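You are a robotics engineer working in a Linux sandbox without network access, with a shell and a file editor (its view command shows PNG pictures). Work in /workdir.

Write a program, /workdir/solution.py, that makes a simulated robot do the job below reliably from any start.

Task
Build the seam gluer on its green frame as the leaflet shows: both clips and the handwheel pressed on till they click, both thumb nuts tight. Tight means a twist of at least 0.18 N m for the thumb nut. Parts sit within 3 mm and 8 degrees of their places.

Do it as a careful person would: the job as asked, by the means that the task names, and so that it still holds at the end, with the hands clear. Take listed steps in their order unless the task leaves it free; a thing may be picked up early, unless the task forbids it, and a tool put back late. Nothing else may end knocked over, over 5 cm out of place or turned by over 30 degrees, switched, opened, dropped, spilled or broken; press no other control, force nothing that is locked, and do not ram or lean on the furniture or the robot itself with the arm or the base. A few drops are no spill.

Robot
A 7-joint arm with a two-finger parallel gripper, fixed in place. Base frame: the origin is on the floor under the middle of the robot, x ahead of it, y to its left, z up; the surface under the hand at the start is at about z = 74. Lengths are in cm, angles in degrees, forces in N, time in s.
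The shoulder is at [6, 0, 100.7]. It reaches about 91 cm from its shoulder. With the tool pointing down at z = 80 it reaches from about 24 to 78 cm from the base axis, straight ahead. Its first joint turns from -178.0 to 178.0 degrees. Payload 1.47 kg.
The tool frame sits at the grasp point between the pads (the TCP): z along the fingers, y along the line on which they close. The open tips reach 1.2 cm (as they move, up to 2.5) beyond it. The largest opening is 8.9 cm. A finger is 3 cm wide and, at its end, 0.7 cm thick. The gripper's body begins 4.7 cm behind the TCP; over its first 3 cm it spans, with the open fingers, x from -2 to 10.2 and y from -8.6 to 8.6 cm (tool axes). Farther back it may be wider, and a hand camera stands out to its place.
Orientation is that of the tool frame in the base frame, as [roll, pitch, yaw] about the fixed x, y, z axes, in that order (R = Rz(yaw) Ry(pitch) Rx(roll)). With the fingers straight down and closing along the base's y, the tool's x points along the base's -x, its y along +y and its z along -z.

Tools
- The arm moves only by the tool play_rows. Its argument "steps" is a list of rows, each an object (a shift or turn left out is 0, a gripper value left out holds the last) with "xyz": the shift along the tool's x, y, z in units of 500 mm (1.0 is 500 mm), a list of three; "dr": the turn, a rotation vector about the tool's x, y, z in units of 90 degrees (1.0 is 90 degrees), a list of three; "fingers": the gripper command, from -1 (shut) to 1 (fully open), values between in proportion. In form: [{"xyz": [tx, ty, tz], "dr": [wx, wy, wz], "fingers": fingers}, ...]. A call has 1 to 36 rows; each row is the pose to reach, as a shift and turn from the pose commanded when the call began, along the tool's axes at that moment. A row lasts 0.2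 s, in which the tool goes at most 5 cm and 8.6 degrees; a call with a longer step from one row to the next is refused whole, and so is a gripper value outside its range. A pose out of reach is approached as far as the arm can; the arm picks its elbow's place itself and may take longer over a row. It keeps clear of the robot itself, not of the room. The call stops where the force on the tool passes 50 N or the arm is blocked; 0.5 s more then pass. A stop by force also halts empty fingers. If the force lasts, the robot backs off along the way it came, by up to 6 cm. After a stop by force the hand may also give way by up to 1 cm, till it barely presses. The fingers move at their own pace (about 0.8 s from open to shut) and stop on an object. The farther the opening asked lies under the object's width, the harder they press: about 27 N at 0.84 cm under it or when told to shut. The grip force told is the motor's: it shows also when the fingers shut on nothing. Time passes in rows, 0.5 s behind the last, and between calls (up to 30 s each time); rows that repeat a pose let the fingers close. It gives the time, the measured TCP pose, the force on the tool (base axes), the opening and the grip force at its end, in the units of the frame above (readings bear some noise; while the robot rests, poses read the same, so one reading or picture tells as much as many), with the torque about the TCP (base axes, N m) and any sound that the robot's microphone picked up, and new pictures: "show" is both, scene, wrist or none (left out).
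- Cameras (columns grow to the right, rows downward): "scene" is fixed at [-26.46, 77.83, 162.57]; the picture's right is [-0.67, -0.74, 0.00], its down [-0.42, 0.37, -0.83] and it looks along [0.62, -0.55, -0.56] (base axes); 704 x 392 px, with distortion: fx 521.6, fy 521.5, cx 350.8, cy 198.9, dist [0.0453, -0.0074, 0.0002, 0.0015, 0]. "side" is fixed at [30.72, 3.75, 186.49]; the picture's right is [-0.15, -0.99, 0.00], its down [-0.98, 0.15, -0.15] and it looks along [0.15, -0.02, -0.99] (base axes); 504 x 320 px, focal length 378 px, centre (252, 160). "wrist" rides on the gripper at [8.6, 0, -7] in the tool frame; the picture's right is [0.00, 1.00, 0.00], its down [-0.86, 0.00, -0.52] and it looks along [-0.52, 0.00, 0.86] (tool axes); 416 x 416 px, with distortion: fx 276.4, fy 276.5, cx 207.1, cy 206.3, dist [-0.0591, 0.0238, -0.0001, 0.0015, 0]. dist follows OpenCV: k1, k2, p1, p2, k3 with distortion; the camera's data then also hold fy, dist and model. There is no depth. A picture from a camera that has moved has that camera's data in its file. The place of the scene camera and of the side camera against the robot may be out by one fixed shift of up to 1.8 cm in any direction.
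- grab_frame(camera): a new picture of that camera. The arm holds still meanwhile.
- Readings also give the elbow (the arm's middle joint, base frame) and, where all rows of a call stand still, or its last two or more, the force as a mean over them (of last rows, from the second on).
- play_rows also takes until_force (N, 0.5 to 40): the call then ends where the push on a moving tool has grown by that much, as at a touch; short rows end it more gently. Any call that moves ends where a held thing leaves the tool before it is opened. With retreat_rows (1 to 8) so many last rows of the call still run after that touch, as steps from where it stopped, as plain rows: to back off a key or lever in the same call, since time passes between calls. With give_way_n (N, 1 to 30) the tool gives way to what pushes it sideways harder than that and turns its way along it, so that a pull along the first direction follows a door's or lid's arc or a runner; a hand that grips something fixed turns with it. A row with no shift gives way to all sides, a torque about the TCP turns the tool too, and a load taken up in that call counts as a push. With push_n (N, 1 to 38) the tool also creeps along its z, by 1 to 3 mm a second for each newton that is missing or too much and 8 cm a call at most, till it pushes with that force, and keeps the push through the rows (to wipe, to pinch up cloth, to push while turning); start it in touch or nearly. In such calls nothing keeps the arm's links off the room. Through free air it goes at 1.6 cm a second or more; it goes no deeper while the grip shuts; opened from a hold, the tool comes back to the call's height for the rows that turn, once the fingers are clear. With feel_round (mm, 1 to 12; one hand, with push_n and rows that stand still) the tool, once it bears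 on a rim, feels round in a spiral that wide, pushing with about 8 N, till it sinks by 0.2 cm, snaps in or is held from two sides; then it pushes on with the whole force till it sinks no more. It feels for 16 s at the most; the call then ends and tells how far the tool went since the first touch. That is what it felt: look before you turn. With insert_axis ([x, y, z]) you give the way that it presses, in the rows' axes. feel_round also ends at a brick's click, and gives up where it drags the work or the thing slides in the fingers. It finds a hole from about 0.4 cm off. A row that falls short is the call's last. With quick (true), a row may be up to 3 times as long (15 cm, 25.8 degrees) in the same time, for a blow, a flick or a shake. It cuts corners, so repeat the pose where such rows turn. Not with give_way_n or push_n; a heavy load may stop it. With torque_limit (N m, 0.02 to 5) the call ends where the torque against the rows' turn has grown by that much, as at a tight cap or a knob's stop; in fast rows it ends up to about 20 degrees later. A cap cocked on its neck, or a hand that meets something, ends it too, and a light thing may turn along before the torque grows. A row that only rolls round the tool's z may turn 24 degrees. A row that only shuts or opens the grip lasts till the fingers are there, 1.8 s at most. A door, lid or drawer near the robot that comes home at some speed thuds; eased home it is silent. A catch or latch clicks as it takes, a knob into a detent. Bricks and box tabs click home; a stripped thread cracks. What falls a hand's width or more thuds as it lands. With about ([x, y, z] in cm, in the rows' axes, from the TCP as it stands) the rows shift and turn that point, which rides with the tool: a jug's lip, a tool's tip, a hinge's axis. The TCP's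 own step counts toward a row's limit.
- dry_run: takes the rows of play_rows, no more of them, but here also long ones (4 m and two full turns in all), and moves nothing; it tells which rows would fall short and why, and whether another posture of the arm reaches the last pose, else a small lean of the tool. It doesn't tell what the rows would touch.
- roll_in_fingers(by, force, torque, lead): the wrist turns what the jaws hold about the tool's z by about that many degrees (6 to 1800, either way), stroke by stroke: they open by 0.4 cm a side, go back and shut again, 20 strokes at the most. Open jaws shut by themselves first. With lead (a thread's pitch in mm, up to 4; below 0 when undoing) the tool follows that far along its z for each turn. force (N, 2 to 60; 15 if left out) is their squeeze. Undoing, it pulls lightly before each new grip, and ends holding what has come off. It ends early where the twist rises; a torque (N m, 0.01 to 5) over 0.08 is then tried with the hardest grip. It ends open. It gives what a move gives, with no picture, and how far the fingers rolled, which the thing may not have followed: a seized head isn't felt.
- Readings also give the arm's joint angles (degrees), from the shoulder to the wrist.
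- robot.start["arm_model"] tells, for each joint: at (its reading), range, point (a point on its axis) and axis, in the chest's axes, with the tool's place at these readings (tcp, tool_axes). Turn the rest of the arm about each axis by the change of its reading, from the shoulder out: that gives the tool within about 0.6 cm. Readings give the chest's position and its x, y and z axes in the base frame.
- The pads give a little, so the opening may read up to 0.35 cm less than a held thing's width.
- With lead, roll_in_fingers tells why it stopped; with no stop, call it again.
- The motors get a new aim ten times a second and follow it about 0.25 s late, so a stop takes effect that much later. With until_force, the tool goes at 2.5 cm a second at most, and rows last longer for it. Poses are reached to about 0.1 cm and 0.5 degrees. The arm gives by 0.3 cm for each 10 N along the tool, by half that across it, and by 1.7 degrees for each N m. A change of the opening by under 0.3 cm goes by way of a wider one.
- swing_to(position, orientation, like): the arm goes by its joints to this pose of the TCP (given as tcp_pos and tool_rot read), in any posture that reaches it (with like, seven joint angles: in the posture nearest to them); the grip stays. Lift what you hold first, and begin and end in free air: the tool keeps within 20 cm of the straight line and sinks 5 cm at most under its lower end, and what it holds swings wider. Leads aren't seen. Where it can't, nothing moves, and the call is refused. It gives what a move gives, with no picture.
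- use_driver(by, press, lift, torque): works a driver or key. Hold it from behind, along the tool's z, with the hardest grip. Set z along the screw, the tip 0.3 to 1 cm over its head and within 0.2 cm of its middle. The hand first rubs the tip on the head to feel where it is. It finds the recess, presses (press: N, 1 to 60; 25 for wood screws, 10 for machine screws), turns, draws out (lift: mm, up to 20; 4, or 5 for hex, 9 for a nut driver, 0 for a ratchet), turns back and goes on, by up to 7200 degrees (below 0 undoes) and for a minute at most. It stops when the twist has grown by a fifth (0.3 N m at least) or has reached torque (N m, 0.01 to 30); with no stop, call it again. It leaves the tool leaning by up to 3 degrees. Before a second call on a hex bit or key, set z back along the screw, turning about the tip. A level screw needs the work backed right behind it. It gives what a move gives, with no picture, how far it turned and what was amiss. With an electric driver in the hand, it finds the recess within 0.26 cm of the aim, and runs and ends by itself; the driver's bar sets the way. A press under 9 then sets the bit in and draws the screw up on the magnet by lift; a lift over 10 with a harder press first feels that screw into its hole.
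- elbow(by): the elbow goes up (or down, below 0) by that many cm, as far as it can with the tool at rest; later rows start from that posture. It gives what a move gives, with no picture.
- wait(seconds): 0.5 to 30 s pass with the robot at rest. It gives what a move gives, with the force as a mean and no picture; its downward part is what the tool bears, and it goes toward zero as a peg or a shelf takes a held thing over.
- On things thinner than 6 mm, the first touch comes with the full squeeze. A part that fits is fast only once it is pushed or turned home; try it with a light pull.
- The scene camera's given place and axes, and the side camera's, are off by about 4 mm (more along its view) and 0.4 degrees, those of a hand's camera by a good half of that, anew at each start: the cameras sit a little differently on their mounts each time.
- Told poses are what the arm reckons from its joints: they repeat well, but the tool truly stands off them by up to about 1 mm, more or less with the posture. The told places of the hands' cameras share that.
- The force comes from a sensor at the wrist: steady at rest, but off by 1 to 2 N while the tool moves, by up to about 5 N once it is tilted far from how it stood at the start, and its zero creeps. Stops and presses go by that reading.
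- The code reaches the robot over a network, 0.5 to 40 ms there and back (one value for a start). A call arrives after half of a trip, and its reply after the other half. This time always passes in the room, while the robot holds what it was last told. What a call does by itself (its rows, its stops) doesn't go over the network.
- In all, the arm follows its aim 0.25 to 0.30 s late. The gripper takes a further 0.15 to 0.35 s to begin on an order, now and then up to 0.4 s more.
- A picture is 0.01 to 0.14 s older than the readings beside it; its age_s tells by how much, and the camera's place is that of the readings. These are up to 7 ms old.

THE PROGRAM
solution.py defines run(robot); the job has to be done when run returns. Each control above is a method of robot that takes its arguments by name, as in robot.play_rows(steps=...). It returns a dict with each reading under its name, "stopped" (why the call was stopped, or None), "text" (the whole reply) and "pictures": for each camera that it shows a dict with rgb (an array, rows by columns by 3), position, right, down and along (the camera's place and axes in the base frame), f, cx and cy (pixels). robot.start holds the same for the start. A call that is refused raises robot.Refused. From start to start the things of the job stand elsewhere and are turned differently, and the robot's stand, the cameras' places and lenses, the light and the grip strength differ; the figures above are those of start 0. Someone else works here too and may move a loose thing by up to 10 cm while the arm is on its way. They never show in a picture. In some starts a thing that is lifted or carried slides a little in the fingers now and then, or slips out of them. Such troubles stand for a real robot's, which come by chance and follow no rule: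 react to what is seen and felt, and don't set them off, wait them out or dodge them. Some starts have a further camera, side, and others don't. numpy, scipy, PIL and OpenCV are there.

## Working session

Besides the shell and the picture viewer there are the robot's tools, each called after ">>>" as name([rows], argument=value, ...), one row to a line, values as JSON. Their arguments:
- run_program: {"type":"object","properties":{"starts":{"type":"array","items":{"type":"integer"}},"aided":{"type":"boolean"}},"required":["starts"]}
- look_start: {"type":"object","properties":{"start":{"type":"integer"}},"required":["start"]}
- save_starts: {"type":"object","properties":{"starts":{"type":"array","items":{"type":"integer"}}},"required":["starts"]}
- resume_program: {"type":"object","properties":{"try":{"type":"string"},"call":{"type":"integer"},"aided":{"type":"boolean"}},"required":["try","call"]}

Start 0 reads:
time_s: 0.0
tcp_pos: [36.75, -28.17, 112.69]
tool_rot: [-180.0, 0.0, -180.0]
contact_force: [0.0, 0.0, 0.0]
ft_torque: [0.0, 0.0, 0.0]
gripper_width: 8.88
grip_force: 0.0
joint angles: [-30.2, -11.0, -10.7, 102.2, -2.0, 88.7, 139.4]
elbow: [5.0, -0.58, 130.4]
chest position: [-0.01, -0.0, 100.71]
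chest axes: [[1.0, -0.0004, 0.0], [0.0004, 1.0, 0.0], [0.0, 0.0, 1.0]]
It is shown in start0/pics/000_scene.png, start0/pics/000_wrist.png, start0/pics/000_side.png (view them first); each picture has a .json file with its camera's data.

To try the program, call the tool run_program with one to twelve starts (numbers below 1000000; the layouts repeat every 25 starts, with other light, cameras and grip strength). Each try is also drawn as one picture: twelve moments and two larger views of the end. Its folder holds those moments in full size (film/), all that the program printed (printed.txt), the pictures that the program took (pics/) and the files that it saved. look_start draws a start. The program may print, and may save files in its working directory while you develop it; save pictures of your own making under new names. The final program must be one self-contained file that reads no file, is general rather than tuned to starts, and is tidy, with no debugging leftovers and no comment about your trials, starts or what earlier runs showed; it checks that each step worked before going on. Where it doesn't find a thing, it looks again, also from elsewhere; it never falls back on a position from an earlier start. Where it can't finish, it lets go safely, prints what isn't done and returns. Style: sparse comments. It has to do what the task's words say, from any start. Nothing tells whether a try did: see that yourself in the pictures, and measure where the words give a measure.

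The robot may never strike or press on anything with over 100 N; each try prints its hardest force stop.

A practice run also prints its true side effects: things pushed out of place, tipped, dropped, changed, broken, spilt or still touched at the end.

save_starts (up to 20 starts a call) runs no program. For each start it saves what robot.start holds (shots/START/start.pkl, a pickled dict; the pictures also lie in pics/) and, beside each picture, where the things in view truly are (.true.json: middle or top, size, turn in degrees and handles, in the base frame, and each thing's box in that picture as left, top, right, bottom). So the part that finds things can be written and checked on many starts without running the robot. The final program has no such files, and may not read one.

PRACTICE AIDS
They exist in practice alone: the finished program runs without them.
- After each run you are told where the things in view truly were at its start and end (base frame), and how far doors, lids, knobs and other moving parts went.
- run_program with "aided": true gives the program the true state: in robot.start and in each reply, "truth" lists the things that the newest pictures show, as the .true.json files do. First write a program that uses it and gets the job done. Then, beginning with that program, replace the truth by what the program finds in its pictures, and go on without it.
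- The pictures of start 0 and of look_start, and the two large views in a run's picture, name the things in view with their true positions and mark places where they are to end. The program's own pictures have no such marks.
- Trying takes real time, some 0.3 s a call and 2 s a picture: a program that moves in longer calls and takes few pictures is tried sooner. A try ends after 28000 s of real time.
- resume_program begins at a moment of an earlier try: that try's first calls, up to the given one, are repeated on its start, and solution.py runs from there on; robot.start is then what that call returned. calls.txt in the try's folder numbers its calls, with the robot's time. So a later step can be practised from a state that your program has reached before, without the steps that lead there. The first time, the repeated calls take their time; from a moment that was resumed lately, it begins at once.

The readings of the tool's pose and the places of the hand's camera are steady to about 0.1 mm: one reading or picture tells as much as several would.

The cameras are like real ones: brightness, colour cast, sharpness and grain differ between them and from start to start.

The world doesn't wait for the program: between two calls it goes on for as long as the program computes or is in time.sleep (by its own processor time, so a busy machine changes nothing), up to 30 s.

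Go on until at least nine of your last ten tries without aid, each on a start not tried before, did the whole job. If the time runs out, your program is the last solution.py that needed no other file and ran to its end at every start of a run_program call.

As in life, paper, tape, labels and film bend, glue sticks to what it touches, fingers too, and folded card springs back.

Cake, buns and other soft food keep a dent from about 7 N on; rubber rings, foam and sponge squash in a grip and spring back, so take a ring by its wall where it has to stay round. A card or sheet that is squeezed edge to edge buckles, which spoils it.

```bash
cd /workdir; ls -laR . | head -60; cat start0/pics/*.json; nproc; python3 -c "import numpy, scipy, cv2, PIL; print(numpy.__version__, scipy.__version__, cv2.__version__, PIL.__version__)"; python3 --version; pip list 2>/dev/null
```

```text
.:
total 16
drwxr-xr-x  4 agent agent 4096 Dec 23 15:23 .
drwxr-xr-x 22 root  root  4096 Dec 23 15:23 ..
drwxr-xr-x  2 agent agent 4096 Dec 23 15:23 pics
drwxr-xr-x  3 agent agent 4096 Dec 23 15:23 start0

./pics:
total 8
drwxr-xr-x 2 agent agent 4096 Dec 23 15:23 .
drwxr-xr-x 4 agent agent 4096 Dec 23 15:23 ..

./start0:
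total 12
drwxr-xr-x 3 agent agent 4096 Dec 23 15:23 .
drwxr-xr-x 4 agent agent 4096 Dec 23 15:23 ..
drwxr-xr-x 2 agent agent 4096 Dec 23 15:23 pics

./start0/pics:
total 956
drwxr-xr-x 2 agent agent   4096 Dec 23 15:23 .
drwxr-xr-x 3 agent agent   4096 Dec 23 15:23 ..
-rw-r--r-- 1 agent agent    275 Jan  1  1970 000_scene.json
-rw-r--r-- 1 agent agent 451196 Jan  1  1970 000_scene.png
-rw-r--r-- 1 agent agent    194 Jan  1  1970 000_side.json
-rw-r--r-- 1 agent agent 267133 Jan  1  1970 000_side.png
-rw-r--r-- 1 agent agent    273 Jan  1  1970 000_wrist.json
-rw-r--r-- 1 agent agent 229472 Jan  1  1970 000_wrist.png
{"position": [-26.46, 77.83, 162.57], "right": [-0.6671, -0.745, 0.0], "down": [-0.4152, 0.3718, -0.8303], "along": [0.6185, -0.5539, -0.5573], "f": 521.6, "cx": 350.8, "cy": 198.9, "fy": 521.5, "dist": [0.0453, -0.0074, 0.0002, 0.0015, 0], "model": "radial", "age_s": 0.019}{"position": [30.72, 3.75, 186.49], "right": [-0.154, -0.9881, 0.0], "down": [-0.9769, 0.1522, -0.1498], "along": [0.148, -0.0231, -0.9887], "f": 378.1, "cx": 252.0, "cy": 160.0, "age_s": 0.026}{"position": [28.13, -28.14, 119.76], "right": [0.0007, 1.0, -0.0003], "down": [0.8553, -0.0005, 0.518], "along": [0.518, -0.0007, -0.8553], "f": 276.4, "cx": 207.1, "cy": 206.3, "fy": 276.5, "dist": [-0.0591, 0.0238, -0.0001, 0.0015, 0], "model": "radial", "age_s": 0.032}2
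2.3.5 1.16.1 4.12.0 12.3.0
Python 3.13.15
```

View /workdir/start0/pics/000_scene.png

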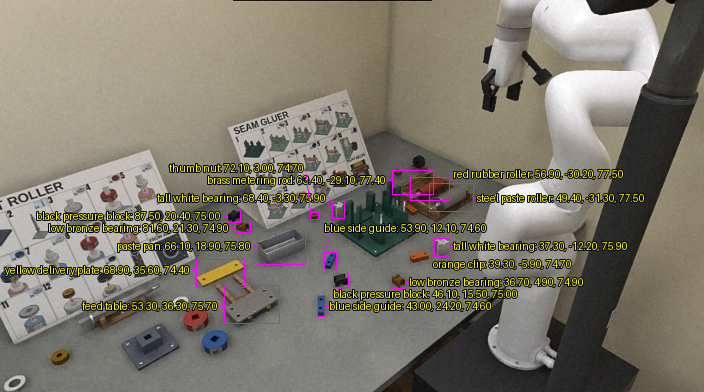

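View /workdir/start0/pics/000_wrist.png

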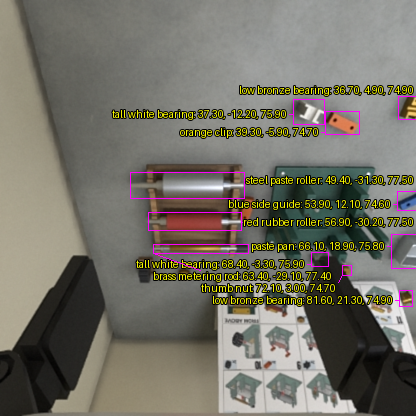

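View /workdir/start0/pics/000_side.png

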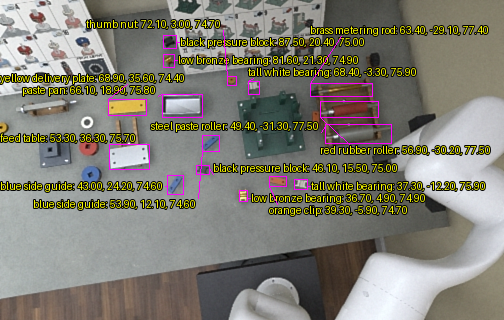

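>>> save_starts(starts=[0,1,2,3,4,5,6,7,8,9,10,11])

```text
shots/0: start.pkl, pics/000_scene.true.json, pics/000_wrist.true.json, pics/000_side.true.json
shots/1: start.pkl, pics/000_scene.true.json, pics/000_wrist.true.json, pics/000_side.true.json
shots/2: start.pkl, pics/000_scene.true.json, pics/000_wrist.true.json, pics/000_side.true.json
shots/3: start.pkl, pics/000_scene.true.json, pics/000_wrist.true.json, pics/000_side.true.json
shots/4: start.pkl, pics/000_scene.true.json, pics/000_wrist.true.json, pics/000_side.true.json
shots/5: start.pkl, pics/000_scene.true.json, pics/000_wrist.true.json, pics/000_side.true.json
shots/6: start.pkl, pics/000_scene.true.json, pics/000_wrist.true.json, pics/000_side.true.json
shots/7: start.pkl, pics/000_scene.true.json, pics/000_wrist.true.json, pics/000_side.true.json
shots/8: start.pkl, pics/000_scene.true.json, pics/000_wrist.true.json, pics/000_side.true.json
shots/9: start.pkl, pics/000_scene.true.json, pics/000_wrist.true.json, pics/000_side.true.json
shots/10: start.pkl, pics/000_scene.true.json, pics/000_wrist.true.json, pics/000_side.true.json
shots/11: start.pkl, pics/000_scene.true.json, pics/000_wrist.true.json, pics/000_side.true.json
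```

>>> look_start(start=1)

```text
time_s: 0.0
tcp_pos: [37.18, 22.96, 107.13]
tool_rot: [180.0, 0.0, 180.0]
contact_force: [0.0, 0.0, 0.0]
ft_torque: [0.0, 0.0, 0.0]
gripper_width: 8.87
grip_force: 0.0
joint angles: [50.5, -18.3, -11.9, 117.9, -3.7, 80.0, -140.1]
elbow: [4.11, -3.99, 130.09]
chest position: [-0.01, 0.0, 100.69]
chest axes: [[1.0, -0.0004, 0.0], [0.0004, 1.0, 0.0], [0.0, 0.0, 1.0]]
pictures: runs/002_start1/pics/000_scene.png, runs/002_start1/pics/000_wrist.png, runs/002_start1/pics/000_side.png
```

```bash
cd /workdir; ls -R shots/0 runs; cat shots/0/pics/*.true.json; python3 -c "
import pickle
d=pickle.load(open('shots/0/start.pkl','rb'))
for k,v in d.items():
    if k=='pictures':
        for c,p in v.items(): print(c,{a:(b if a!='rgb' else b.shape) for a,b in p.items()})
    else: print(k,v)
"
```

```text
runs:
002_start1

runs/002_start1:
pics

runs/002_start1/pics:
000_scene.json
000_scene.png
000_side.json
000_side.png
000_wrist.json
000_wrist.png

shots/0:
pics
start.pkl

shots/0/pics:
000_scene.json
000_scene.png
000_scene.true.json
000_side.json
000_side.png
000_side.true.json
000_wrist.json
000_wrist.png
000_wrist.true.json
{"time_s": 0.0, "things": [{"name": "low bronze bearing", "centre": [36.7, 4.9, 74.9], "size": [1.9, 3.2, 1.8], "yaw": -95.0, "tilt": 0, "foot_top_z": [74.0, 75.8], "box": [391, 273, 405, 288]}, {"name": "low bronze bearing", "centre": [81.6, 21.3, 74.9], "size": [1.9, 3.2, 1.8], "yaw": -66.0, "tilt": 0, "foot_top_z": [74.0, 75.8], "box": [235, 221, 250, 232]}, {"name": "tall white bearing", "centre": [37.3, -12.2, 75.9], "size": [1.9, 3.2, 3.8], "yaw": -20.0, "tilt": 0, "foot_top_z": [74.0, 77.8], "box": [434, 238, 449, 256]}, {"name": "tall white bearing", "centre": [68.4, -3.3, 75.9], "size": [1.9, 3.2, 3.8], "yaw":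 4.0, "tilt": 0, "foot_top_z": [74.0, 77.8], "box": [332, 201, 344, 218]}, {"name": "black pressure block", "centre": [46.1, 15.5, 75.0], "size": [1.9, 3.2, 2.1], "yaw": 158.0, "tilt": 0, "foot_top_z": [74.0, 76.1], "box": [333, 273, 348, 287]}, {"name": "black pressure block", "centre": [87.5, 20.4, 75.0], "size": [1.9, 3.2, 2.1], "yaw": -162.0, "tilt": 0, "foot_top_z": [74.0, 76.1], "box": [227, 209, 240, 222]}, {"name": "steel paste roller", "centre": [49.4, -31.3, 77.5], "size": [4.4, 4.4, 19.4], "yaw": 0.0, "tilt": 90, "foot_top_z": [74.9, 80.1], "box": [429, 183, 473, 211]}, {"name": "red rubber roller", "centre": [56.9, -30.2, 77.5], "size": [3.2, 3.2, 17.2], "yaw": 0.0, "tilt": 90, "foot_top_z": [75.6, 79.4], "box": [410, 177, 449, 200]}, {"name": "brass metering rod", "centre": [63.4, -29.1, 77.4], "size": [1.6, 1.6, 18.6], "yaw": 0.0, "tilt": 90, "foot_top_z": [76.5, 78.3], "box": [392, 170, 433, 194]}, {"name": "paste pan", "centre": [66.1, 18.9, 75.8], "size": [11.4, 5.8, 3.6], "yaw": -98.0, "tilt": 0, "foot_top_z": [74.0, 77.6], "box": [257, 229, 305, 264]}, {"name": "feed table", "centre": [53.3, 36.3, 75.7], "size": [11.2, 5.8, 0.6], "yaw": -90.0, "tilt": 0, "foot_top_z": [75.4, 76.0], "box": [224, 285, 279, 323]}, {"name": "yellow delivery plate", "centre": [68.9, 35.6, 74.4], "size": [11.2, 3.8, 0.8], "yaw": -94.0, "tilt": 0, "foot_top_z": [74.0, 74.8], "box": [196, 259, 244, 287]}, {"name": "blue side guide", "centre": [43.0, 24.2, 74.6], "size": [1.6, 5.4, 1.2], "yaw": -131.0, "tilt": 0, "foot_top_z": [74.0, 75.2], "box": [317, 295, 325, 316]}, {"name": "blue side guide", "centre": [53.9, 12.1, 74.6], "size": [1.6, 5.4, 1.2], "yaw": 33.0, "tilt": 0, "foot_top_z": [74.0, 75.2], "box": [324, 252, 336, 269]}, {"name": "orange clip", "centre": [39.3, -5.9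, 74.7], "size": [1.8, 4.8, 1.4], "yaw": 158.0, "tilt": 0, "foot_top_z": [74.0, 75.4], "box": [409, 251, 429, 263]}, {"name": "thumb nut", "centre": [72.1, 3.0, 74.7], "size": [2.6, 2.6, 1.5], "yaw": 4.0, "tilt": 0, "foot_top_z": [74.0, 75.5], "box": [310, 212, 318, 219]}]}{"time_s": 0.0, "things": [{"name": "low bronze bearing", "centre": [36.7, 4.9, 74.9], "size": [1.9, 3.2, 1.8], "yaw": -95.0, "tilt": 0, "foot_top_z": [74.0, 75.8], "box": [239, 190, 247, 201]}, {"name": "low bronze bearing", "centre": [81.6, 21.3, 74.9], "size": [1.9, 3.2, 1.8], "yaw": -66.0, "tilt": 0, "foot_top_z": [74.0, 75.8], "box": [163, 54, 174, 67]}, {"name": "tall white bearing", "centre": [37.3, -12.2, 75.9], "size": [1.9, 3.2, 3.8], "yaw": -20.0, "tilt": 0, "foot_top_z": [74.0, 77.8], "box": [294, 179, 307, 189]}, {"name": "tall white bearing", "centre": [68.4, -3.3, 75.9], "size": [1.9, 3.2, 3.8], "yaw": 4.0, "tilt": 0, "foot_top_z": [74.0, 77.8], "box": [248, 81, 259, 94]}, {"name": "black pressure block", "centre": [46.1, 15.5, 75.0], "size": [1.9, 3.2, 2.1], "yaw": 158.0, "tilt": 0, "foot_top_z": [74.0, 76.1], "box": [196, 165, 209, 174]}, {"name": "black pressure block", "centre": [87.5, 20.4, 75.0], "size": [1.9, 3.2, 2.1], "yaw": -162.0, "tilt": 0, "foot_top_z": [74.0, 76.1], "box": [163, 35, 176, 48]}, {"name": "steel paste roller", "centre": [49.4, -31.3, 77.5], "size": [4.4, 4.4, 19.4], "yaw": 0.0, "tilt": 90, "foot_top_z": [74.9, 80.1], "box": [325, 124, 391, 143]}, {"name": "red rubber roller", "centre": [56.9, -30.2, 77.5], "size": [3.2, 3.2, 17.2], "yaw": 0.0, "tilt": 90, "foot_top_z": [75.6, 79.4], "box": [320, 101, 378, 117]}, {"name": "brass metering rod", "centre": [63.4, -29.1, 77.4], "size": [1.6, 1.6, 18.6], "yaw": 0.0, "tilt": 90, "foot_top_z": [76.5, 78.3], "box": [310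, 83, 372, 96]}, {"name": "paste pan", "centre": [66.1, 18.9, 75.8], "size": [11.4, 5.8, 3.6], "yaw": -98.0, "tilt": 0, "foot_top_z": [74.0, 77.6], "box": [162, 94, 202, 117]}, {"name": "feed table", "centre": [53.3, 36.3, 75.7], "size": [11.2, 5.8, 0.6], "yaw": -90.0, "tilt": 0, "foot_top_z": [75.4, 76.0], "box": [109, 144, 149, 169]}, {"name": "yellow delivery plate", "centre": [68.9, 35.6, 74.4], "size": [11.2, 3.8, 0.8], "yaw": -94.0, "tilt": 0, "foot_top_z": [74.0, 74.8], "box": [108, 99, 146, 115]}, {"name": "blue side guide", "centre": [43.0, 24.2, 74.6], "size": [1.6, 5.4, 1.2], "yaw": -131.0, "tilt": 0, "foot_top_z": [74.0, 75.2], "box": [167, 175, 183, 194]}, {"name": "blue side guide", "centre": [53.9, 12.1, 74.6], "size": [1.6, 5.4, 1.2], "yaw": 33.0, "tilt": 0, "foot_top_z": [74.0, 75.2], "box": [202, 135, 219, 151]}, {"name": "orange clip", "centre": [39.3, -5.9, 74.7], "size": [1.8, 4.8, 1.4], "yaw": 158.0, "tilt": 0, "foot_top_z": [74.0, 75.4], "box": [269, 176, 286, 186]}, {"name": "thumb nut", "centre": [72.1, 3.0, 74.7], "size": [2.6, 2.6, 1.5], "yaw": 4.0, "tilt": 0, "foot_top_z": [74.0, 75.5], "box": [227, 76, 236, 85]}]}{"time_s": 0.0, "things": [{"name": "low bronze bearing", "centre": [36.7, 4.9, 74.9], "size": [1.9, 3.2, 1.8], "yaw": -95.0, "tilt": 0, "foot_top_z": [74.0, 75.8], "box": [398, 96, 420, 119]}, {"name": "low bronze bearing", "centre": [81.6, 21.3, 74.9], "size": [1.9, 3.2, 1.8], "yaw": -66.0, "tilt": 0, "foot_top_z": [74.0, 75.8], "box": [399, 290, 412, 306]}, {"name": "tall white bearing", "centre": [37.3, -12.2, 75.9], "size": [1.9, 3.2, 3.8], "yaw": -20.0, "tilt": 0, "foot_top_z": [74.0, 77.8], "box": [293, 99, 324, 124]}, {"name": "tall white bearing", "centre": [68.4, -3.3, 75.9], "size": [1.9, 3.2, 3.8], "yaw": 4.0, "tilt": 0,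 "foot_top_z": [74.0, 77.8], "box": [311, 252, 328, 266]}, {"name": "black pressure block", "centre": [46.1, 15.5, 75.0], "size": [1.9, 3.2, 2.1], "yaw": 158.0, "tilt": 0, "foot_top_z": [74.0, 76.1]}, {"name": "black pressure block", "centre": [87.5, 20.4, 75.0], "size": [1.9, 3.2, 2.1], "yaw": -162.0, "tilt": 0, "foot_top_z": [74.0, 76.1]}, {"name": "steel paste roller", "centre": [49.4, -31.3, 77.5], "size": [4.4, 4.4, 19.4], "yaw": 0.0, "tilt": 90, "foot_top_z": [74.9, 80.1], "box": [130, 172, 244, 198]}, {"name": "red rubber roller", "centre": [56.9, -30.2, 77.5], "size": [3.2, 3.2, 17.2], "yaw": 0.0, "tilt": 90, "foot_top_z": [75.6, 79.4], "box": [148, 212, 241, 230]}, {"name": "brass metering rod", "centre": [63.4, -29.1, 77.4], "size": [1.6, 1.6, 18.6], "yaw": 0.0, "tilt": 90, "foot_top_z": [76.5, 78.3], "box": [153, 244, 248, 253]}, {"name": "paste pan", "centre": [66.1, 18.9, 75.8], "size": [11.4, 5.8, 3.6], "yaw": -98.0, "tilt": 0, "foot_top_z": [74.0, 77.6], "box": [391, 234, 421, 268]}, {"name": "feed table", "centre": [53.3, 36.3, 75.7], "size": [11.2, 5.8, 0.6], "yaw": -90.0, "tilt": 0, "foot_top_z": [75.4, 76.0]}, {"name": "yellow delivery plate", "centre": [68.9, 35.6, 74.4], "size": [11.2, 3.8, 0.8], "yaw": -94.0, "tilt": 0, "foot_top_z": [74.0, 74.8]}, {"name": "blue side guide", "centre": [43.0, 24.2, 74.6], "size": [1.6, 5.4, 1.2], "yaw": -131.0, "tilt": 0, "foot_top_z": [74.0, 75.2]}, {"name": "blue side guide", "centre": [53.9, 12.1, 74.6], "size": [1.6, 5.4, 1.2], "yaw": 33.0, "tilt": 0, "foot_top_z": [74.0, 75.2], "box": [397, 191, 421, 210]}, {"name": "orange clip", "centre": [39.3, -5.9, 74.7], "size": [1.8, 4.8, 1.4], "yaw": 158.0, "tilt": 0, "foot_top_z": [74.0, 75.4], "box": [325, 111, 359, 134]}, {"name": "thumb nut", "centre": [72.1, 3.0, 74.7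], "size": [2.6, 2.6, 1.5], "yaw": 4.0, "tilt": 0, "foot_top_z": [74.0, 75.5], "box": [342, 265, 351, 275]}]}stopped None
text time_s: 0.0
tcp_pos: [36.75, -28.17, 112.69]
tool_rot: [-180.0, 0.0, -180.0]
contact_force: [0.0, 0.0, 0.0]
ft_torque: [0.0, 0.0, 0.0]
gripper_width: 8.88
grip_force: 0.0
joint angles: [-30.2, -11.0, -10.7, 102.2, -2.0, 88.7, 139.4]
elbow: [5.0, -0.58, 130.4]
chest position: [-0.01, -0.0, 100.71]
chest axes: [[1.0, -0.0004, 0.0], [0.0004, 1.0, 0.0], [0.0, 0.0, 1.0]]
time_s 0.0
tcp_pos [36.75, -28.17, 112.69]
tool_rot [-180.0, 0.0, -180.0]
contact_force [0.0, 0.0, 0.0]
ft_torque [0.0, 0.0, 0.0]
gripper_width 8.88
grip_force 0.0
joint angles [-30.2, -11.0, -10.7, 102.2, -2.0, 88.7, 139.4]
elbow [5.0, -0.58, 130.4]
chest position [-0.01, -0.0, 100.71]
chest axes [[1.0, -0.0004, 0.0], [0.0004, 1.0, 0.0], [0.0, 0.0, 1.0]]
scene {'position': array([-26.46,  77.83, 162.57]), 'right': array([-0.6671, -0.745 ,  0.    ]), 'down': array([-0.4152,  0.3718, -0.8303]), 'along': array([ 0.6185, -0.5539, -0.5573]), 'f': 521.6, 'cx': 350.8, 'cy': 198.9, 'fy': 521.5, 'dist': array([ 0.0453, -0.0074,  0.0002,  0.0015,  0.    ]), 'model': 'radial', 'age_s': 0.019, 'rgb': (392, 704, 3)}
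wrist {'position': array([ 28.13, -28.14, 119.76]), 'right': array([ 7.e-04,  1.e+00, -3.e-04]), 'down': array([ 8.553e-01, -5.000e-04,  5.180e-01]), 'along': array([ 5.180e-01, -7.000e-04, -8.553e-01]), 'f': 276.4, 'cx': 207.1, 'cy': 206.3, 'fy': 276.5, 'dist': array([-0.0591,  0.0238, -0.0001,  0.0015,  0.    ]), 'model': 'radial', 'age_s': 0.032, 'rgb': (416, 416, 3)}
side {'position': array([ 30.72,   3.75, 186.49]), 'right': array([-0.154 , -0.9881,  0.    ]), 'down': array([-0.9769,  0.1522, -0.1498]), 'along': array([ 0.148 , -0.0231, -0.9887]), 'f': 378.1, 'cx': 252.0, 'cy': 160.0, 'age_s': 0.026, 'rgb': (320, 504, 3)}
arm_model {'at': [-30.17, -11.04, -10.72, 102.21, -2.04, 88.65, 139.36], 'range': [[-175.0, 175.0], [-116.0, 118.0], [-175.0, 175.0], [-3.0, 181.0], [-175.0, 175.0], [-95.0, 178.0], [-175.0, 175.0]], 'point': [[6.0, 0.0, 0.0], [6.0, 0.0, 0.0], [1.15, 2.82, 28.76], [5.03, -0.57, 29.75], [30.97, -23.2, 36.68], [30.97, -23.2, 36.68], [36.74, -28.15, 26.98]], 'axis': [[0.0, 0.0, 1.0], [0.5026, 0.8645, 0.0], [-0.1656, 0.0963, 0.9815], [0.6517, 0.7577, 0.0356], [0.7585, -0.6513, -0.0236], [0.6514, 0.7587, 0.0001], [0.0, 0.0001, -1.0]], 'slides': [False, False, False, False, False, False, False], 'tcp': [36.74, -28.15, 12.0], 'tool_axes': [[-1.0, 0.0002, 0.0], [0.0002, 1.0, 0.0001], [0.0, 0.0001, -1.0]]}
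```

View /workdir/runs/002_start1/pics/000_scene.png

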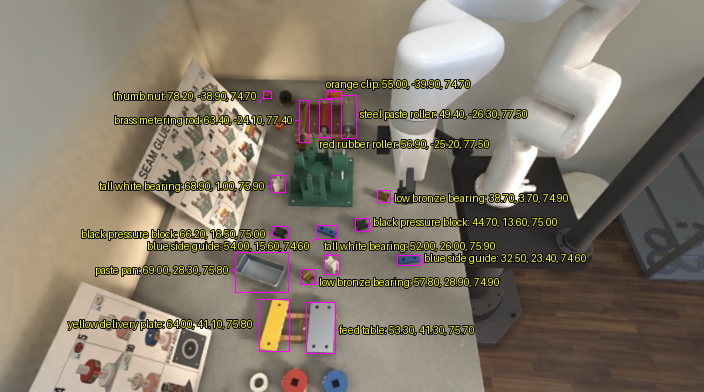

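View /workdir/runs/002_start1/pics/000_wrist.png

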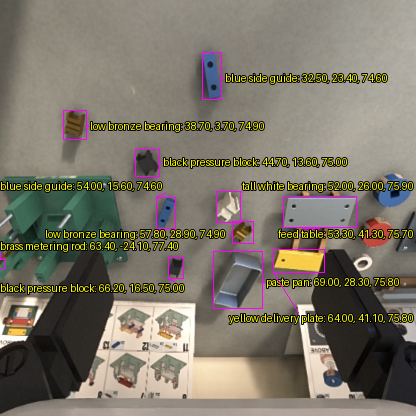

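```bash
cd /workdir; mkdir -p dev out; cat > dev/mont.py <<'E'
import sys, cv2, numpy as np
def mont(files, cols, out, scale=1.0):
    ims=[cv2.imread(f) if isinstance(f,str) else f for f in files]
    ims=[cv2.resize(i,None,fx=scale,fy=scale,interpolation=cv2.INTER_CUBIC) if scale!=1 else i for i in ims]
    h=max(i.shape[0] for i in ims); w=max(i.shape[1] for i in ims)
    rows=(len(ims)+cols-1)//cols
    M=np.zeros((rows*h,cols*w,3),np.uint8)
    for k,i in enumerate(ims):
        r,c=divmod(k,cols); M[r*h:r*h+i.shape[0],c*w:c*w+i.shape[1]]=i
    cv2.imwrite(out,M)
if __name__=='__main__':
    mont(sys.argv[4:],int(sys.argv[1]),sys.argv[3],float(sys.argv[2]))
E
python3 dev/mont.py 3 1 out/m.png shots/{0,1,2,3,4,5,6,7,8,9,10,11}/pics/000_side.png; python3 dev/mont.py 3 1 out/m2.png shots/{0,1,2,3,4,5,6,7,8,9,10,11}/pics/000_scene.png
python3 -c "
import pickle,json
for s in range(12):
    d=pickle.load(open(f'shots/{s}/start.pkl','rb'))
    print(s,d['tcp_pos'],d['tool_rot'],d['chest position'],d['joint angles'],d['pictures']['wrist']['f'],d['pictures']['wrist']['position'])
"
```

```text
0 [36.75, -28.17, 112.69] [-180.0, 0.0, -180.0] [-0.01, -0.0, 100.71] [-30.2, -11.0, -10.7, 102.2, -2.0, 88.7, 139.4] 276.4 [ 28.13 -28.14 119.76]
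1 [37.18, 22.96, 107.13] [180.0, 0.0, 180.0] [-0.01, 0.0, 100.69] [50.5, -18.3, -11.9, 117.9, -3.7, 80.0, -140.1] 276.4 [ 28.64  22.95 114.19]
2 [41.38, 33.73, 103.55] [180.0, 0.0, 180.0] [0.01, -0.03, 100.68] [41.9, 1.9, 1.7, 103.4, 0.0, 74.7, -136.3] 276.4 [ 32.82  33.73 110.62]
3 [39.08, -2.65, 110.39] [180.0, 0.0, 179.9] [-0.01, 0.02, 100.7] [69.6, -49.3, -44.1, 118.0, -32.3, 100.1, -148.9] 276.4 [ 30.54  -2.64 117.47]
4 [37.5, -1.65, 110.85] [-179.9, 0.1, 179.9] [-0.01, -0.0, 100.7] [78.2, -57.4, -42.5, 118.7, -36.7, 106.6, -140.0] 276.4 [ 28.89  -1.63 117.9 ]
5 [43.72, 8.17, 109.27] [179.9, 0.0, 179.8] [0.0, -0.01, 100.71] [86.7, -37.3, -52.5, 112.5, -28.7, 92.0, -140.3] 276.4 [ 35.15   8.17 116.37]
6 [44.43, -6.43, 109.34] [179.9, 0.0, 179.9] [0.01, 0.01, 100.7] [-93.3, -44.2, 55.3, 110.9, 35.2, 96.6, 137.4] 276.4 [ 35.85  -6.43 116.42]
7 [33.98, 11.86, 114.38] [179.9, 0.1, -180.0] [0.01, 0.01, 100.71] [66.4, -37.3, -26.7, 115.8, -16.0, 97.9, -137.7] 276.4 [ 25.4   11.85 121.41]
8 [39.1, -2.43, 106.91] [-180.0, 0.0, 179.9] [-0.01, 0.01, 100.71] [66.4, -49.6, -45.2, 124.5, -32.8, 94.4, -149.5] 276.4 [ 30.55  -2.43 114.  ]
9 [41.58, -6.75, 110.36] [180.0, 0.0, 179.9] [-0.01, 0.02, 100.7] [-93.1, -49.0, 50.0, 113.2, 36.0, 100.8, 132.7] 276.4 [ 33.04  -6.71 117.44]
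10 [38.59, 6.34, 114.22] [-180.0, 0.0, 179.9] [-0.02, -0.02, 100.69] [80.0, -42.3, -41.0, 111.1, -26.8, 102.0, -138.7] 276.4 [ 30.04   6.36 121.27]
11 [38.91, 25.05, 109.58] [-179.9, 0.0, 179.9] [0.0, 0.03, 100.7] [40.7, -12.4, -2.9, 108.9, -0.7, 83.5, -142.0] 276.4 [ 30.36  25.06 116.64]
```

View /workdir/out/m.png

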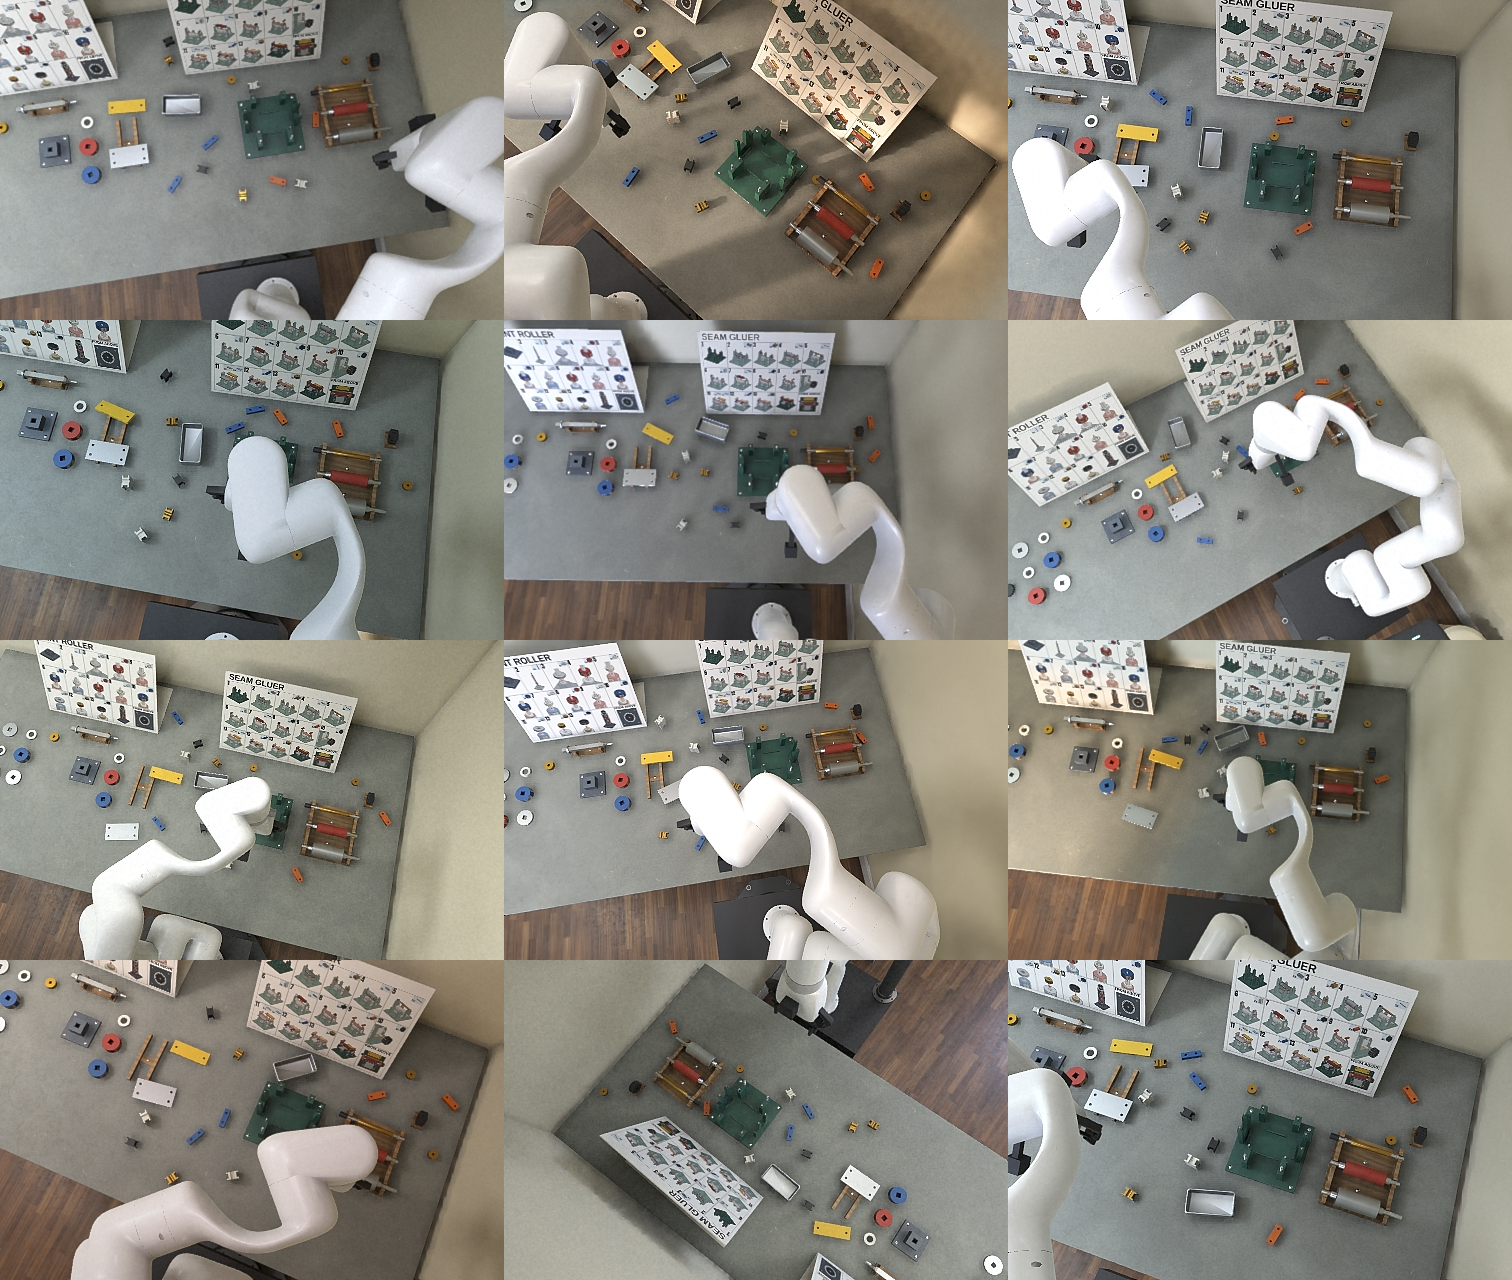

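View /workdir/out/m2.png

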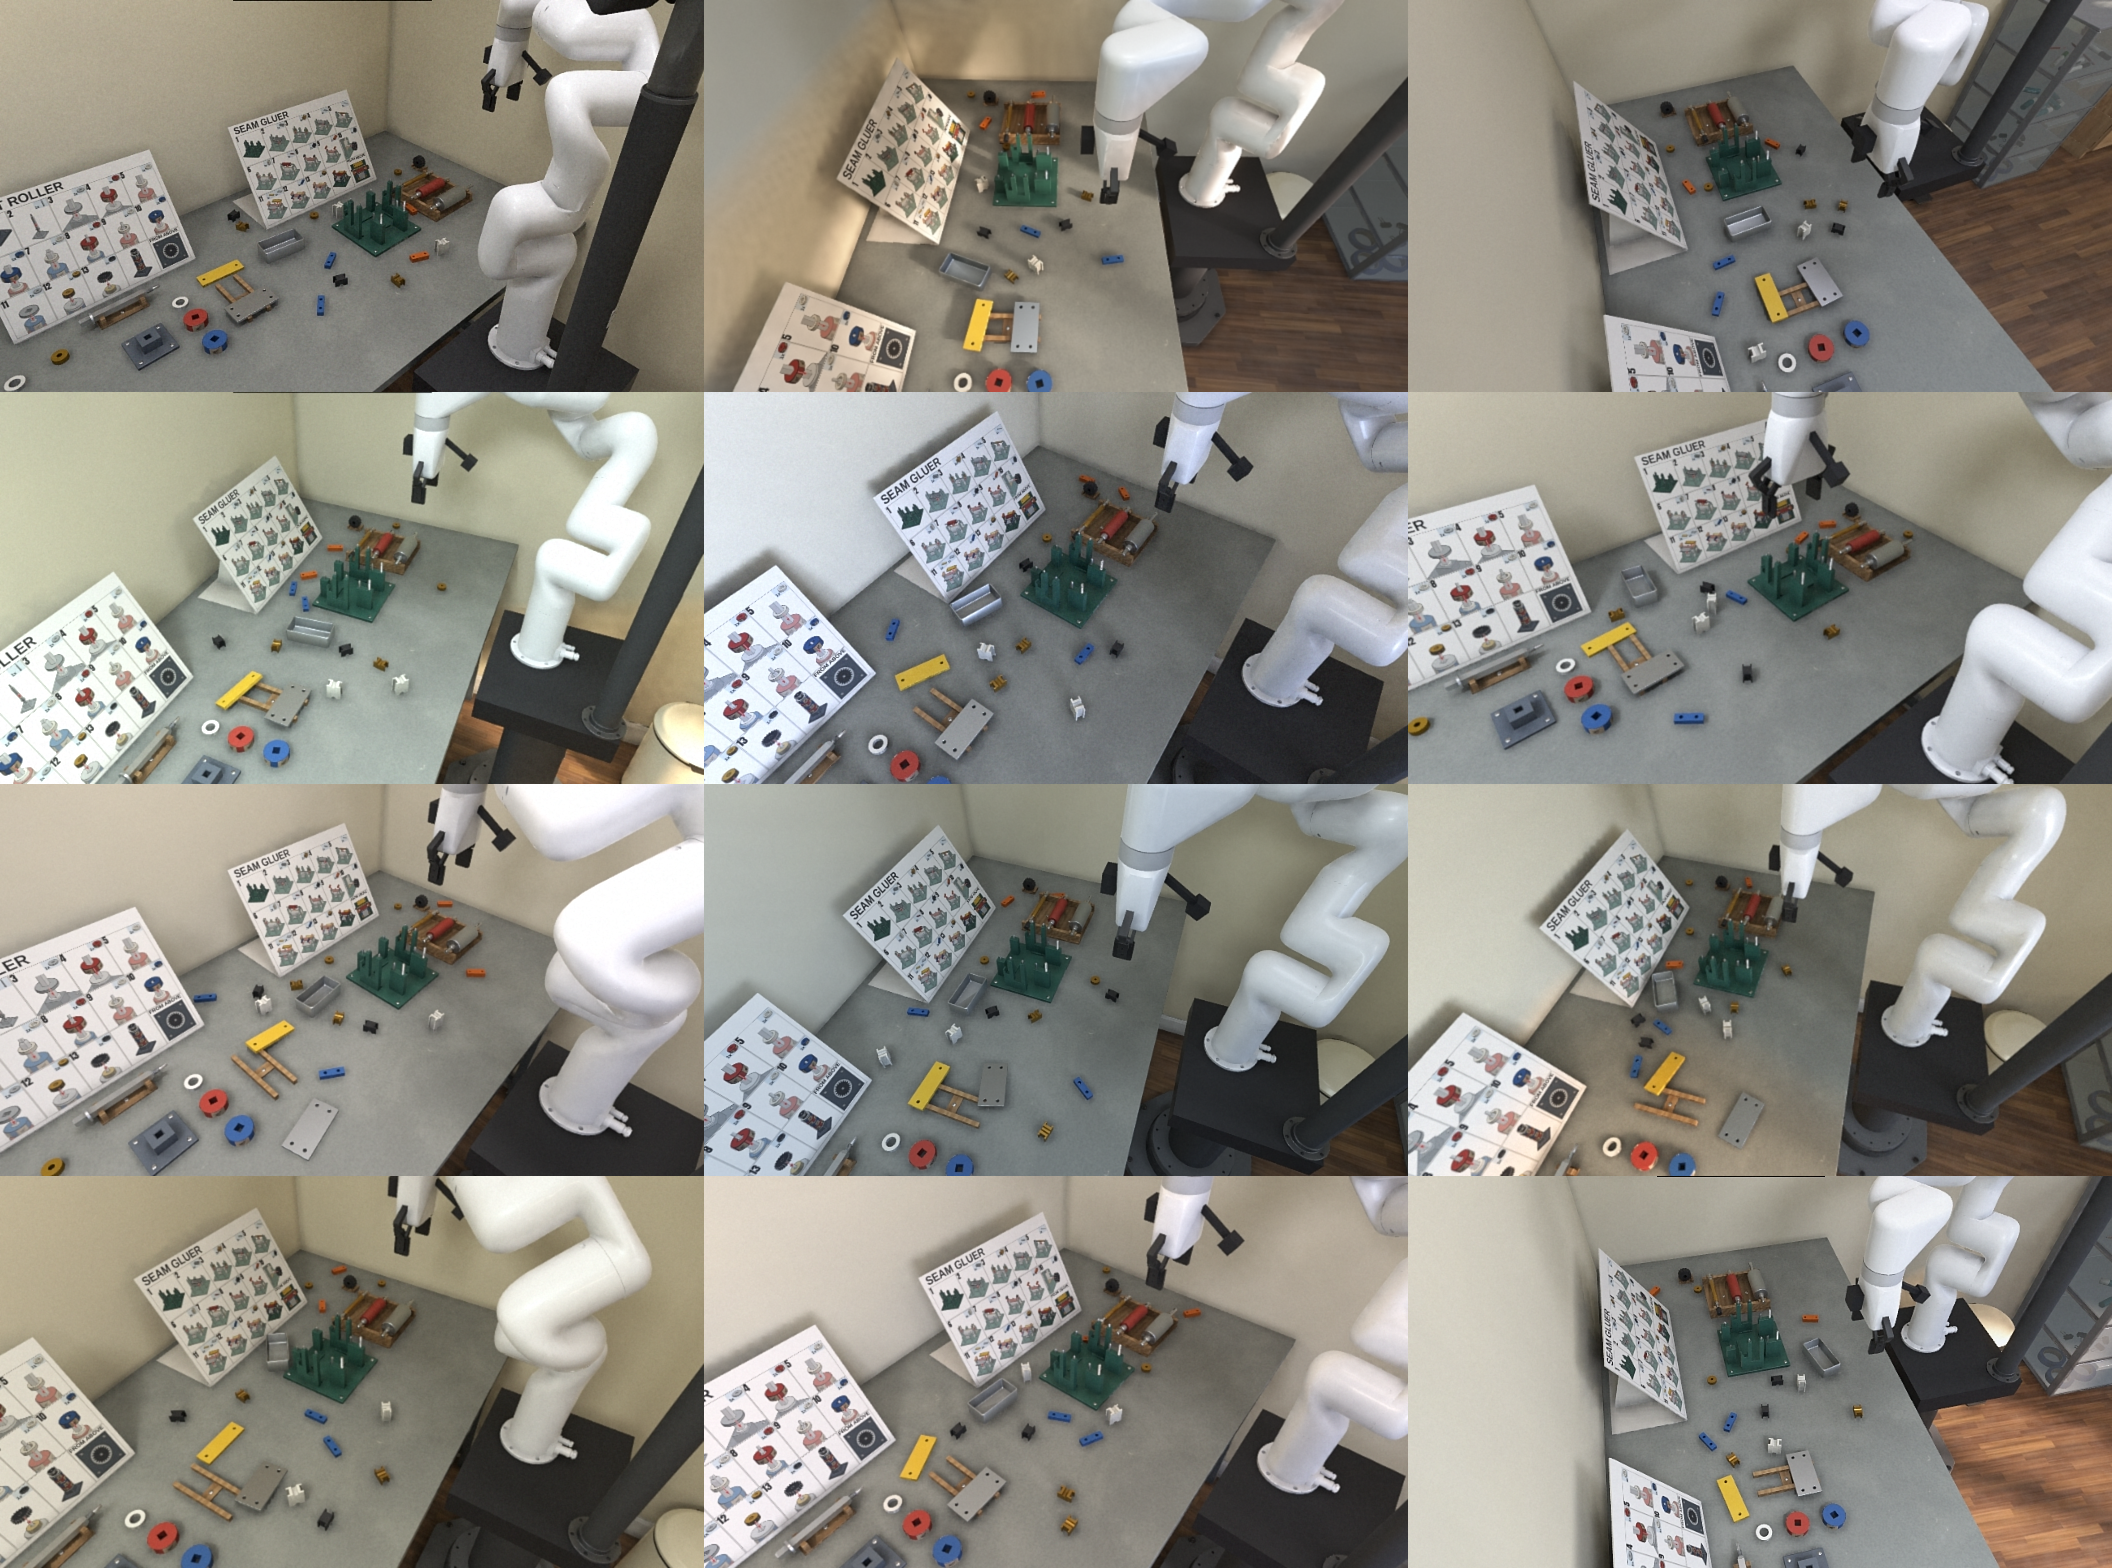

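```bash
cd /workdir; python3 -c "
import json,glob
for s in range(12):
    T={}
    for f in glob.glob(f'shots/{s}/pics/*.true.json'):
        for t in json.load(open(f))['things']:
            T[(t['name'],tuple(t['centre']))]=t
    print('---',s)
    print('; '.join(f\"{k[0]} {t['centre']} y{t.get('yaw')} t{t.get('tilt')}\" for k,t in sorted(T.items())))
" | cut -c1-1500 | head -12
python3 -c "
import json,glob
T={}
for f in glob.glob(f'shots/*/pics/*.true.json'):
    for t in json.load(open(f))['things']:
        T[t['name']]=t
for k,t in T.items(): print(t)
"
python3 dev/mont.py 1 3 out/m.png shots/2/pics/000_side.png
```

```text
--- 0
black pressure block [46.1, 15.5, 75.0] y158.0 t0; black pressure block [87.5, 20.4, 75.0] y-162.0 t0; blue side guide [43.0, 24.2, 74.6] y-131.0 t0; blue side guide [53.9, 12.1, 74.6] y33.0 t0; brass metering rod [63.4, -29.1, 77.4] y0.0 t90; feed table [53.3, 36.3, 75.7] y-90.0 t0; low bronze bearing [36.7, 4.9, 74.9] y-95.0 t0; low bronze bearing [81.6, 21.3, 74.9] y-66.0 t0; orange clip [39.3, -5.9, 74.7] y158.0 t0; paste pan [66.1, 18.9, 75.8] y-98.0 t0; red rubber roller [56.9, -30.2, 77.5] y0.0 t90; steel paste roller [49.4, -31.3, 77.5] y0.0 t90; tall white bearing [37.3, -12.2, 75.9] y-20.0 t0; tall white bearing [68.4, -3.3, 75.9] y4.0 t0; thumb nut [72.1, 3.0, 74.7] y4.0 t0; yellow delivery plate [68.9, 35.6, 74.4] y-94.0 t0
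--- 1
black pressure block [44.7, 13.6, 75.0] y113.0 t0; black pressure block [66.2, 16.5, 75.0] y71.0 t0; blue side guide [32.5, 23.4, 74.6] y99.0 t0; blue side guide [54.0, 15.6, 74.6] y-113.0 t0; brass metering rod [63.4, -24.1, 77.4] y0.0 t90; feed table [53.3, 41.3, 75.7] y-90.0 t0; low bronze bearing [38.7, 3.7, 74.9] y-112.0 t0; low bronze bearing [57.8, 28.9, 74.9] y51.0 t0; orange clip [55.0, -39.9, 74.7] y100.0 t0; paste pan [69.0, 28.3, 75.8] y-19.0 t0; red rubber roller [56.9, -25.2, 77.5] y0.0 t90; steel paste roller [49.4, -26.3, 77.5] y0.0 t90; tall white bearing [52.0, 26.0, 75.9] y50.0 t0; tall white bearing [68.9, 1.0, 75.9] y125.0 t0; thumb nut [78.2, -38.9, 74.7] y143.0 t0; yellow delivery plate [64.0, 41.1, 75.8] y-97.0 t0
--- 2
black pressure block [36.5, -3.0, 75.0] y-51.0 t0; black pressure block [39.8, 27.4, 75.0] y-131.0 t0; blue side guide [70.8, 26.1, 74.6] y96.0 t0; blue side guide [75.3, 35.8, 74.6] y148.0 t0; brass metering rod [63.4, -24.1, 77.4] y0.0 t90; feed table [51.5, 39.3, 75.7] y-84.0 t0; low bronze bearing [34.8, 21.0, 74.9] y139.0 t0; low bronze bearing [43.1, 17.3, 74.9] y-103.0 t0; orange clip [72.8, -0.8, 74.7] y15.0 t0; paste pan [61.7, 18.1, 75.8] y-177.0 t0; red rubber roller [56.9, -25.2, 77.5] y0.0 t90; steel paste roller [49.4, -26.3, 77.5] y0.0 t90; tall white bearing [48.7, 25.2, 75.9] y-63.0 t0; tall white bearing [70.9, 49.3, 75.9] y91.0 t0; thumb nut [67.7, 1.5, 74.7] y85.0 t0; yellow delivery plate [63.7, 39.0, 75.8] y-90.0 t0
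--- 3
black pressure block [49.0, 20.2, 75.0] y136.0 t0; black pressure block [79.5, 30.6, 75.0] y-115.0 t0; blue side guide [67.0, 7.8, 74.6] y-148.0 t0; blue side guide [73.4, 3.1, 74.6] y-158.0 t0; brass metering rod [63.4, -24.1, 77.4] y0.0 t90; feed table [53.3, 41.3, 75.7] y-90.0 t0; low bronze bearing [39.4, 21.0, 74.9] y80.0 t0; low bronze bearing [65.6, 25.8, 74.9] y-167.0 t0; orange clip [72.3, -4.4, 74.7] y-47.0 t0; paste pan [59.6, 18.6, 75.8] y8.0 t0; red rubber roller [56.9, -25.2, 77.5] y0.0 t90; steel paste roller [49.4, -26.3, 77.5] y0.0 t90; tall white bearing [32.6, 26.3, 75.9] y138.0 t0; tall white bearing [45.7, 33.6, 75.9] y100.0 t0; thumb nut [58.3, -41.8, 74.7] y-11.0 t0; yellow delivery plate [65.5, 42.3, 75.6] y-106.0 t21
--- 4
black pressure block [37.3, 12.7, 75.0] y2.0 t0; black pressure block [69.6, 3.6, 75.0] y164.0 t0; blue side guide [42.8, 17.7, 74.6] y-5.0 t0; blue side guide [83.7, 37.4, 74.6] y-151.0 t0; brass metering rod [63.4, -19.1, 77.4] y0.0 t90; feed table [53.3, 46.3, 75.7] y-90.0 t0; low bronze bearing [54.3, 34.6, 74.9] y-16.0 t0; low bronze bearing [55.4, 23.9, 74.9] y-7.0 t0; orange clip [75.3, -36.0, 74.7] y-85.0 t0; paste pan [71.3, 21.5, 75.8] y-109.0 t0; red rubber roller [56.9, -20.2, 77.5] y0.0 t90; steel paste roller [49.4, -21.3, 77.5] y0.0 t90; tall white bearing [36.9, 30.2, 75.9] y55.0 t0; tall white bearing [60.9, 30.3, 75.9] y-71.0 t0; thumb nut [70.8, -7.7, 74.7] y69.0 t0; yellow delivery plate [70.0, 41.5, 74.4] y-117.0 t0
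--- 5
black pressure block [41.2, 20.0, 75.0] y-124.0 t0; black pressure block [68.5, 11.9, 75.0] y-59.0 t0; blue side guide [39.5, 34.6, 74.6] y-37.0 t0; blue side guide [61.7, 8.0, 74.6] y-73.0 t0; brass metering rod [63.4, -29.1, 77.4] y0.0 t90; feed table [52.8, 34.9, 75.7] y-89.0 t0; low bronze bearing [39.3, -1.8, 74.9] y-4.0 t0; low bronze bearing [73.3, 33.4, 74.9] y172.0 t0; orange clip [71.7, -31.9, 74.7] y-30.0 t0; paste pan [78.4, 25.0, 75.8] y171.0 t0; red rubber roller [56.9, -30.2, 77.5] y0.0 t90; steel paste roller [49.4, -31.3, 77.5] y0.0 t90; tall white bearing [58.2, 20.1, 75.9] y177.0 t0; tall white bearing [62.2, 14.6, 75.9] y-127.0 t0; thumb nut [68.1, -14.7, 74.7] y4.0 t0; yellow delivery plate [67.6, 37.8, 74.4] y-87.0 t0
{'name': 'low bronze bearing', 'centre': [38.7, 3.7, 74.9], 'size': [1.9, 3.2, 1.8], 'yaw': -112.0, 'tilt': 0, 'foot_top_z': [74.0, 75.8], 'box': [377, 190, 390, 202]}
{'name': 'tall white bearing', 'centre': [52.0, 26.0, 75.9], 'size': [1.9, 3.2, 3.8], 'yaw': 50.0, 'tilt': 0, 'foot_top_z': [74.0, 77.8], 'box': [324, 255, 339, 274]}
{'name': 'black pressure block', 'centre': [66.2, 16.5, 75.0], 'size': [1.9, 3.2, 2.1], 'yaw': 71.0, 'tilt': 0, 'foot_top_z': [74.0, 76.1], 'box': [272, 226, 288, 239]}
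{'name': 'steel paste roller', 'centre': [49.4, -26.3, 77.5], 'size': [4.4, 4.4, 19.4], 'yaw': 0.0, 'tilt': 90, 'foot_top_z': [74.9, 80.1], 'box': [341, 95, 356, 138]}
{'name': 'red rubber roller', 'centre': [56.9, -25.2, 77.5], 'size': [3.2, 3.2, 17.2], 'yaw': 0.0, 'tilt': 90, 'foot_top_z': [75.6, 79.4], 'box': [319, 99, 331, 137]}
{'name': 'brass metering rod', 'centre': [63.4, -24.1, 77.4], 'size': [1.6, 1.6, 18.6], 'yaw': 0.0, 'tilt': 90, 'foot_top_z': [76.5, 78.3], 'box': [299, 100, 309, 142]}
{'name': 'paste pan', 'centre': [69.0, 28.3, 75.8], 'size': [11.4, 5.8, 3.6], 'yaw': -19.0, 'tilt': 0, 'foot_top_z': [74.0, 77.6], 'box': [235, 252, 288, 292]}
{'name': 'feed table', 'centre': [53.3, 41.3, 75.7], 'size': [11.2, 5.8, 0.6], 'yaw': -90.0, 'tilt': 0, 'foot_top_z': [75.4, 76.0], 'box': [306, 302, 335, 353]}
{'name': 'yellow delivery plate', 'centre': [64.0, 41.1, 75.8], 'size': [11.2, 3.8, 0.8], 'yaw': -97.0, 'tilt': 0, 'foot_top_z': [75.4, 76.2], 'box': [259, 299, 289, 351]}
{'name': 'blue side guide', 'centre': [32.5, 23.4, 74.6], 'size': [1.6, 5.4, 1.2], 'yaw': 99.0, 'tilt': 0, 'foot_top_z': [74.0, 75.2], 'box': [397, 255, 420, 265]}
{'name': 'orange clip', 'centre': [55.0, -39.9, 74.7], 'size': [1.8, 4.8, 1.4], 'yaw': 100.0, 'tilt': 0, 'foot_top_z': [74.0, 75.4], 'box': [326, 91, 341, 98]}
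{'name': 'thumb nut', 'centre': [78.2, -38.9, 74.7], 'size': [2.6, 2.6, 1.5], 'yaw': 143.0, 'tilt': 0, 'foot_top_z': [74.0, 75.5], 'box': [263, 91, 271, 98]}
```

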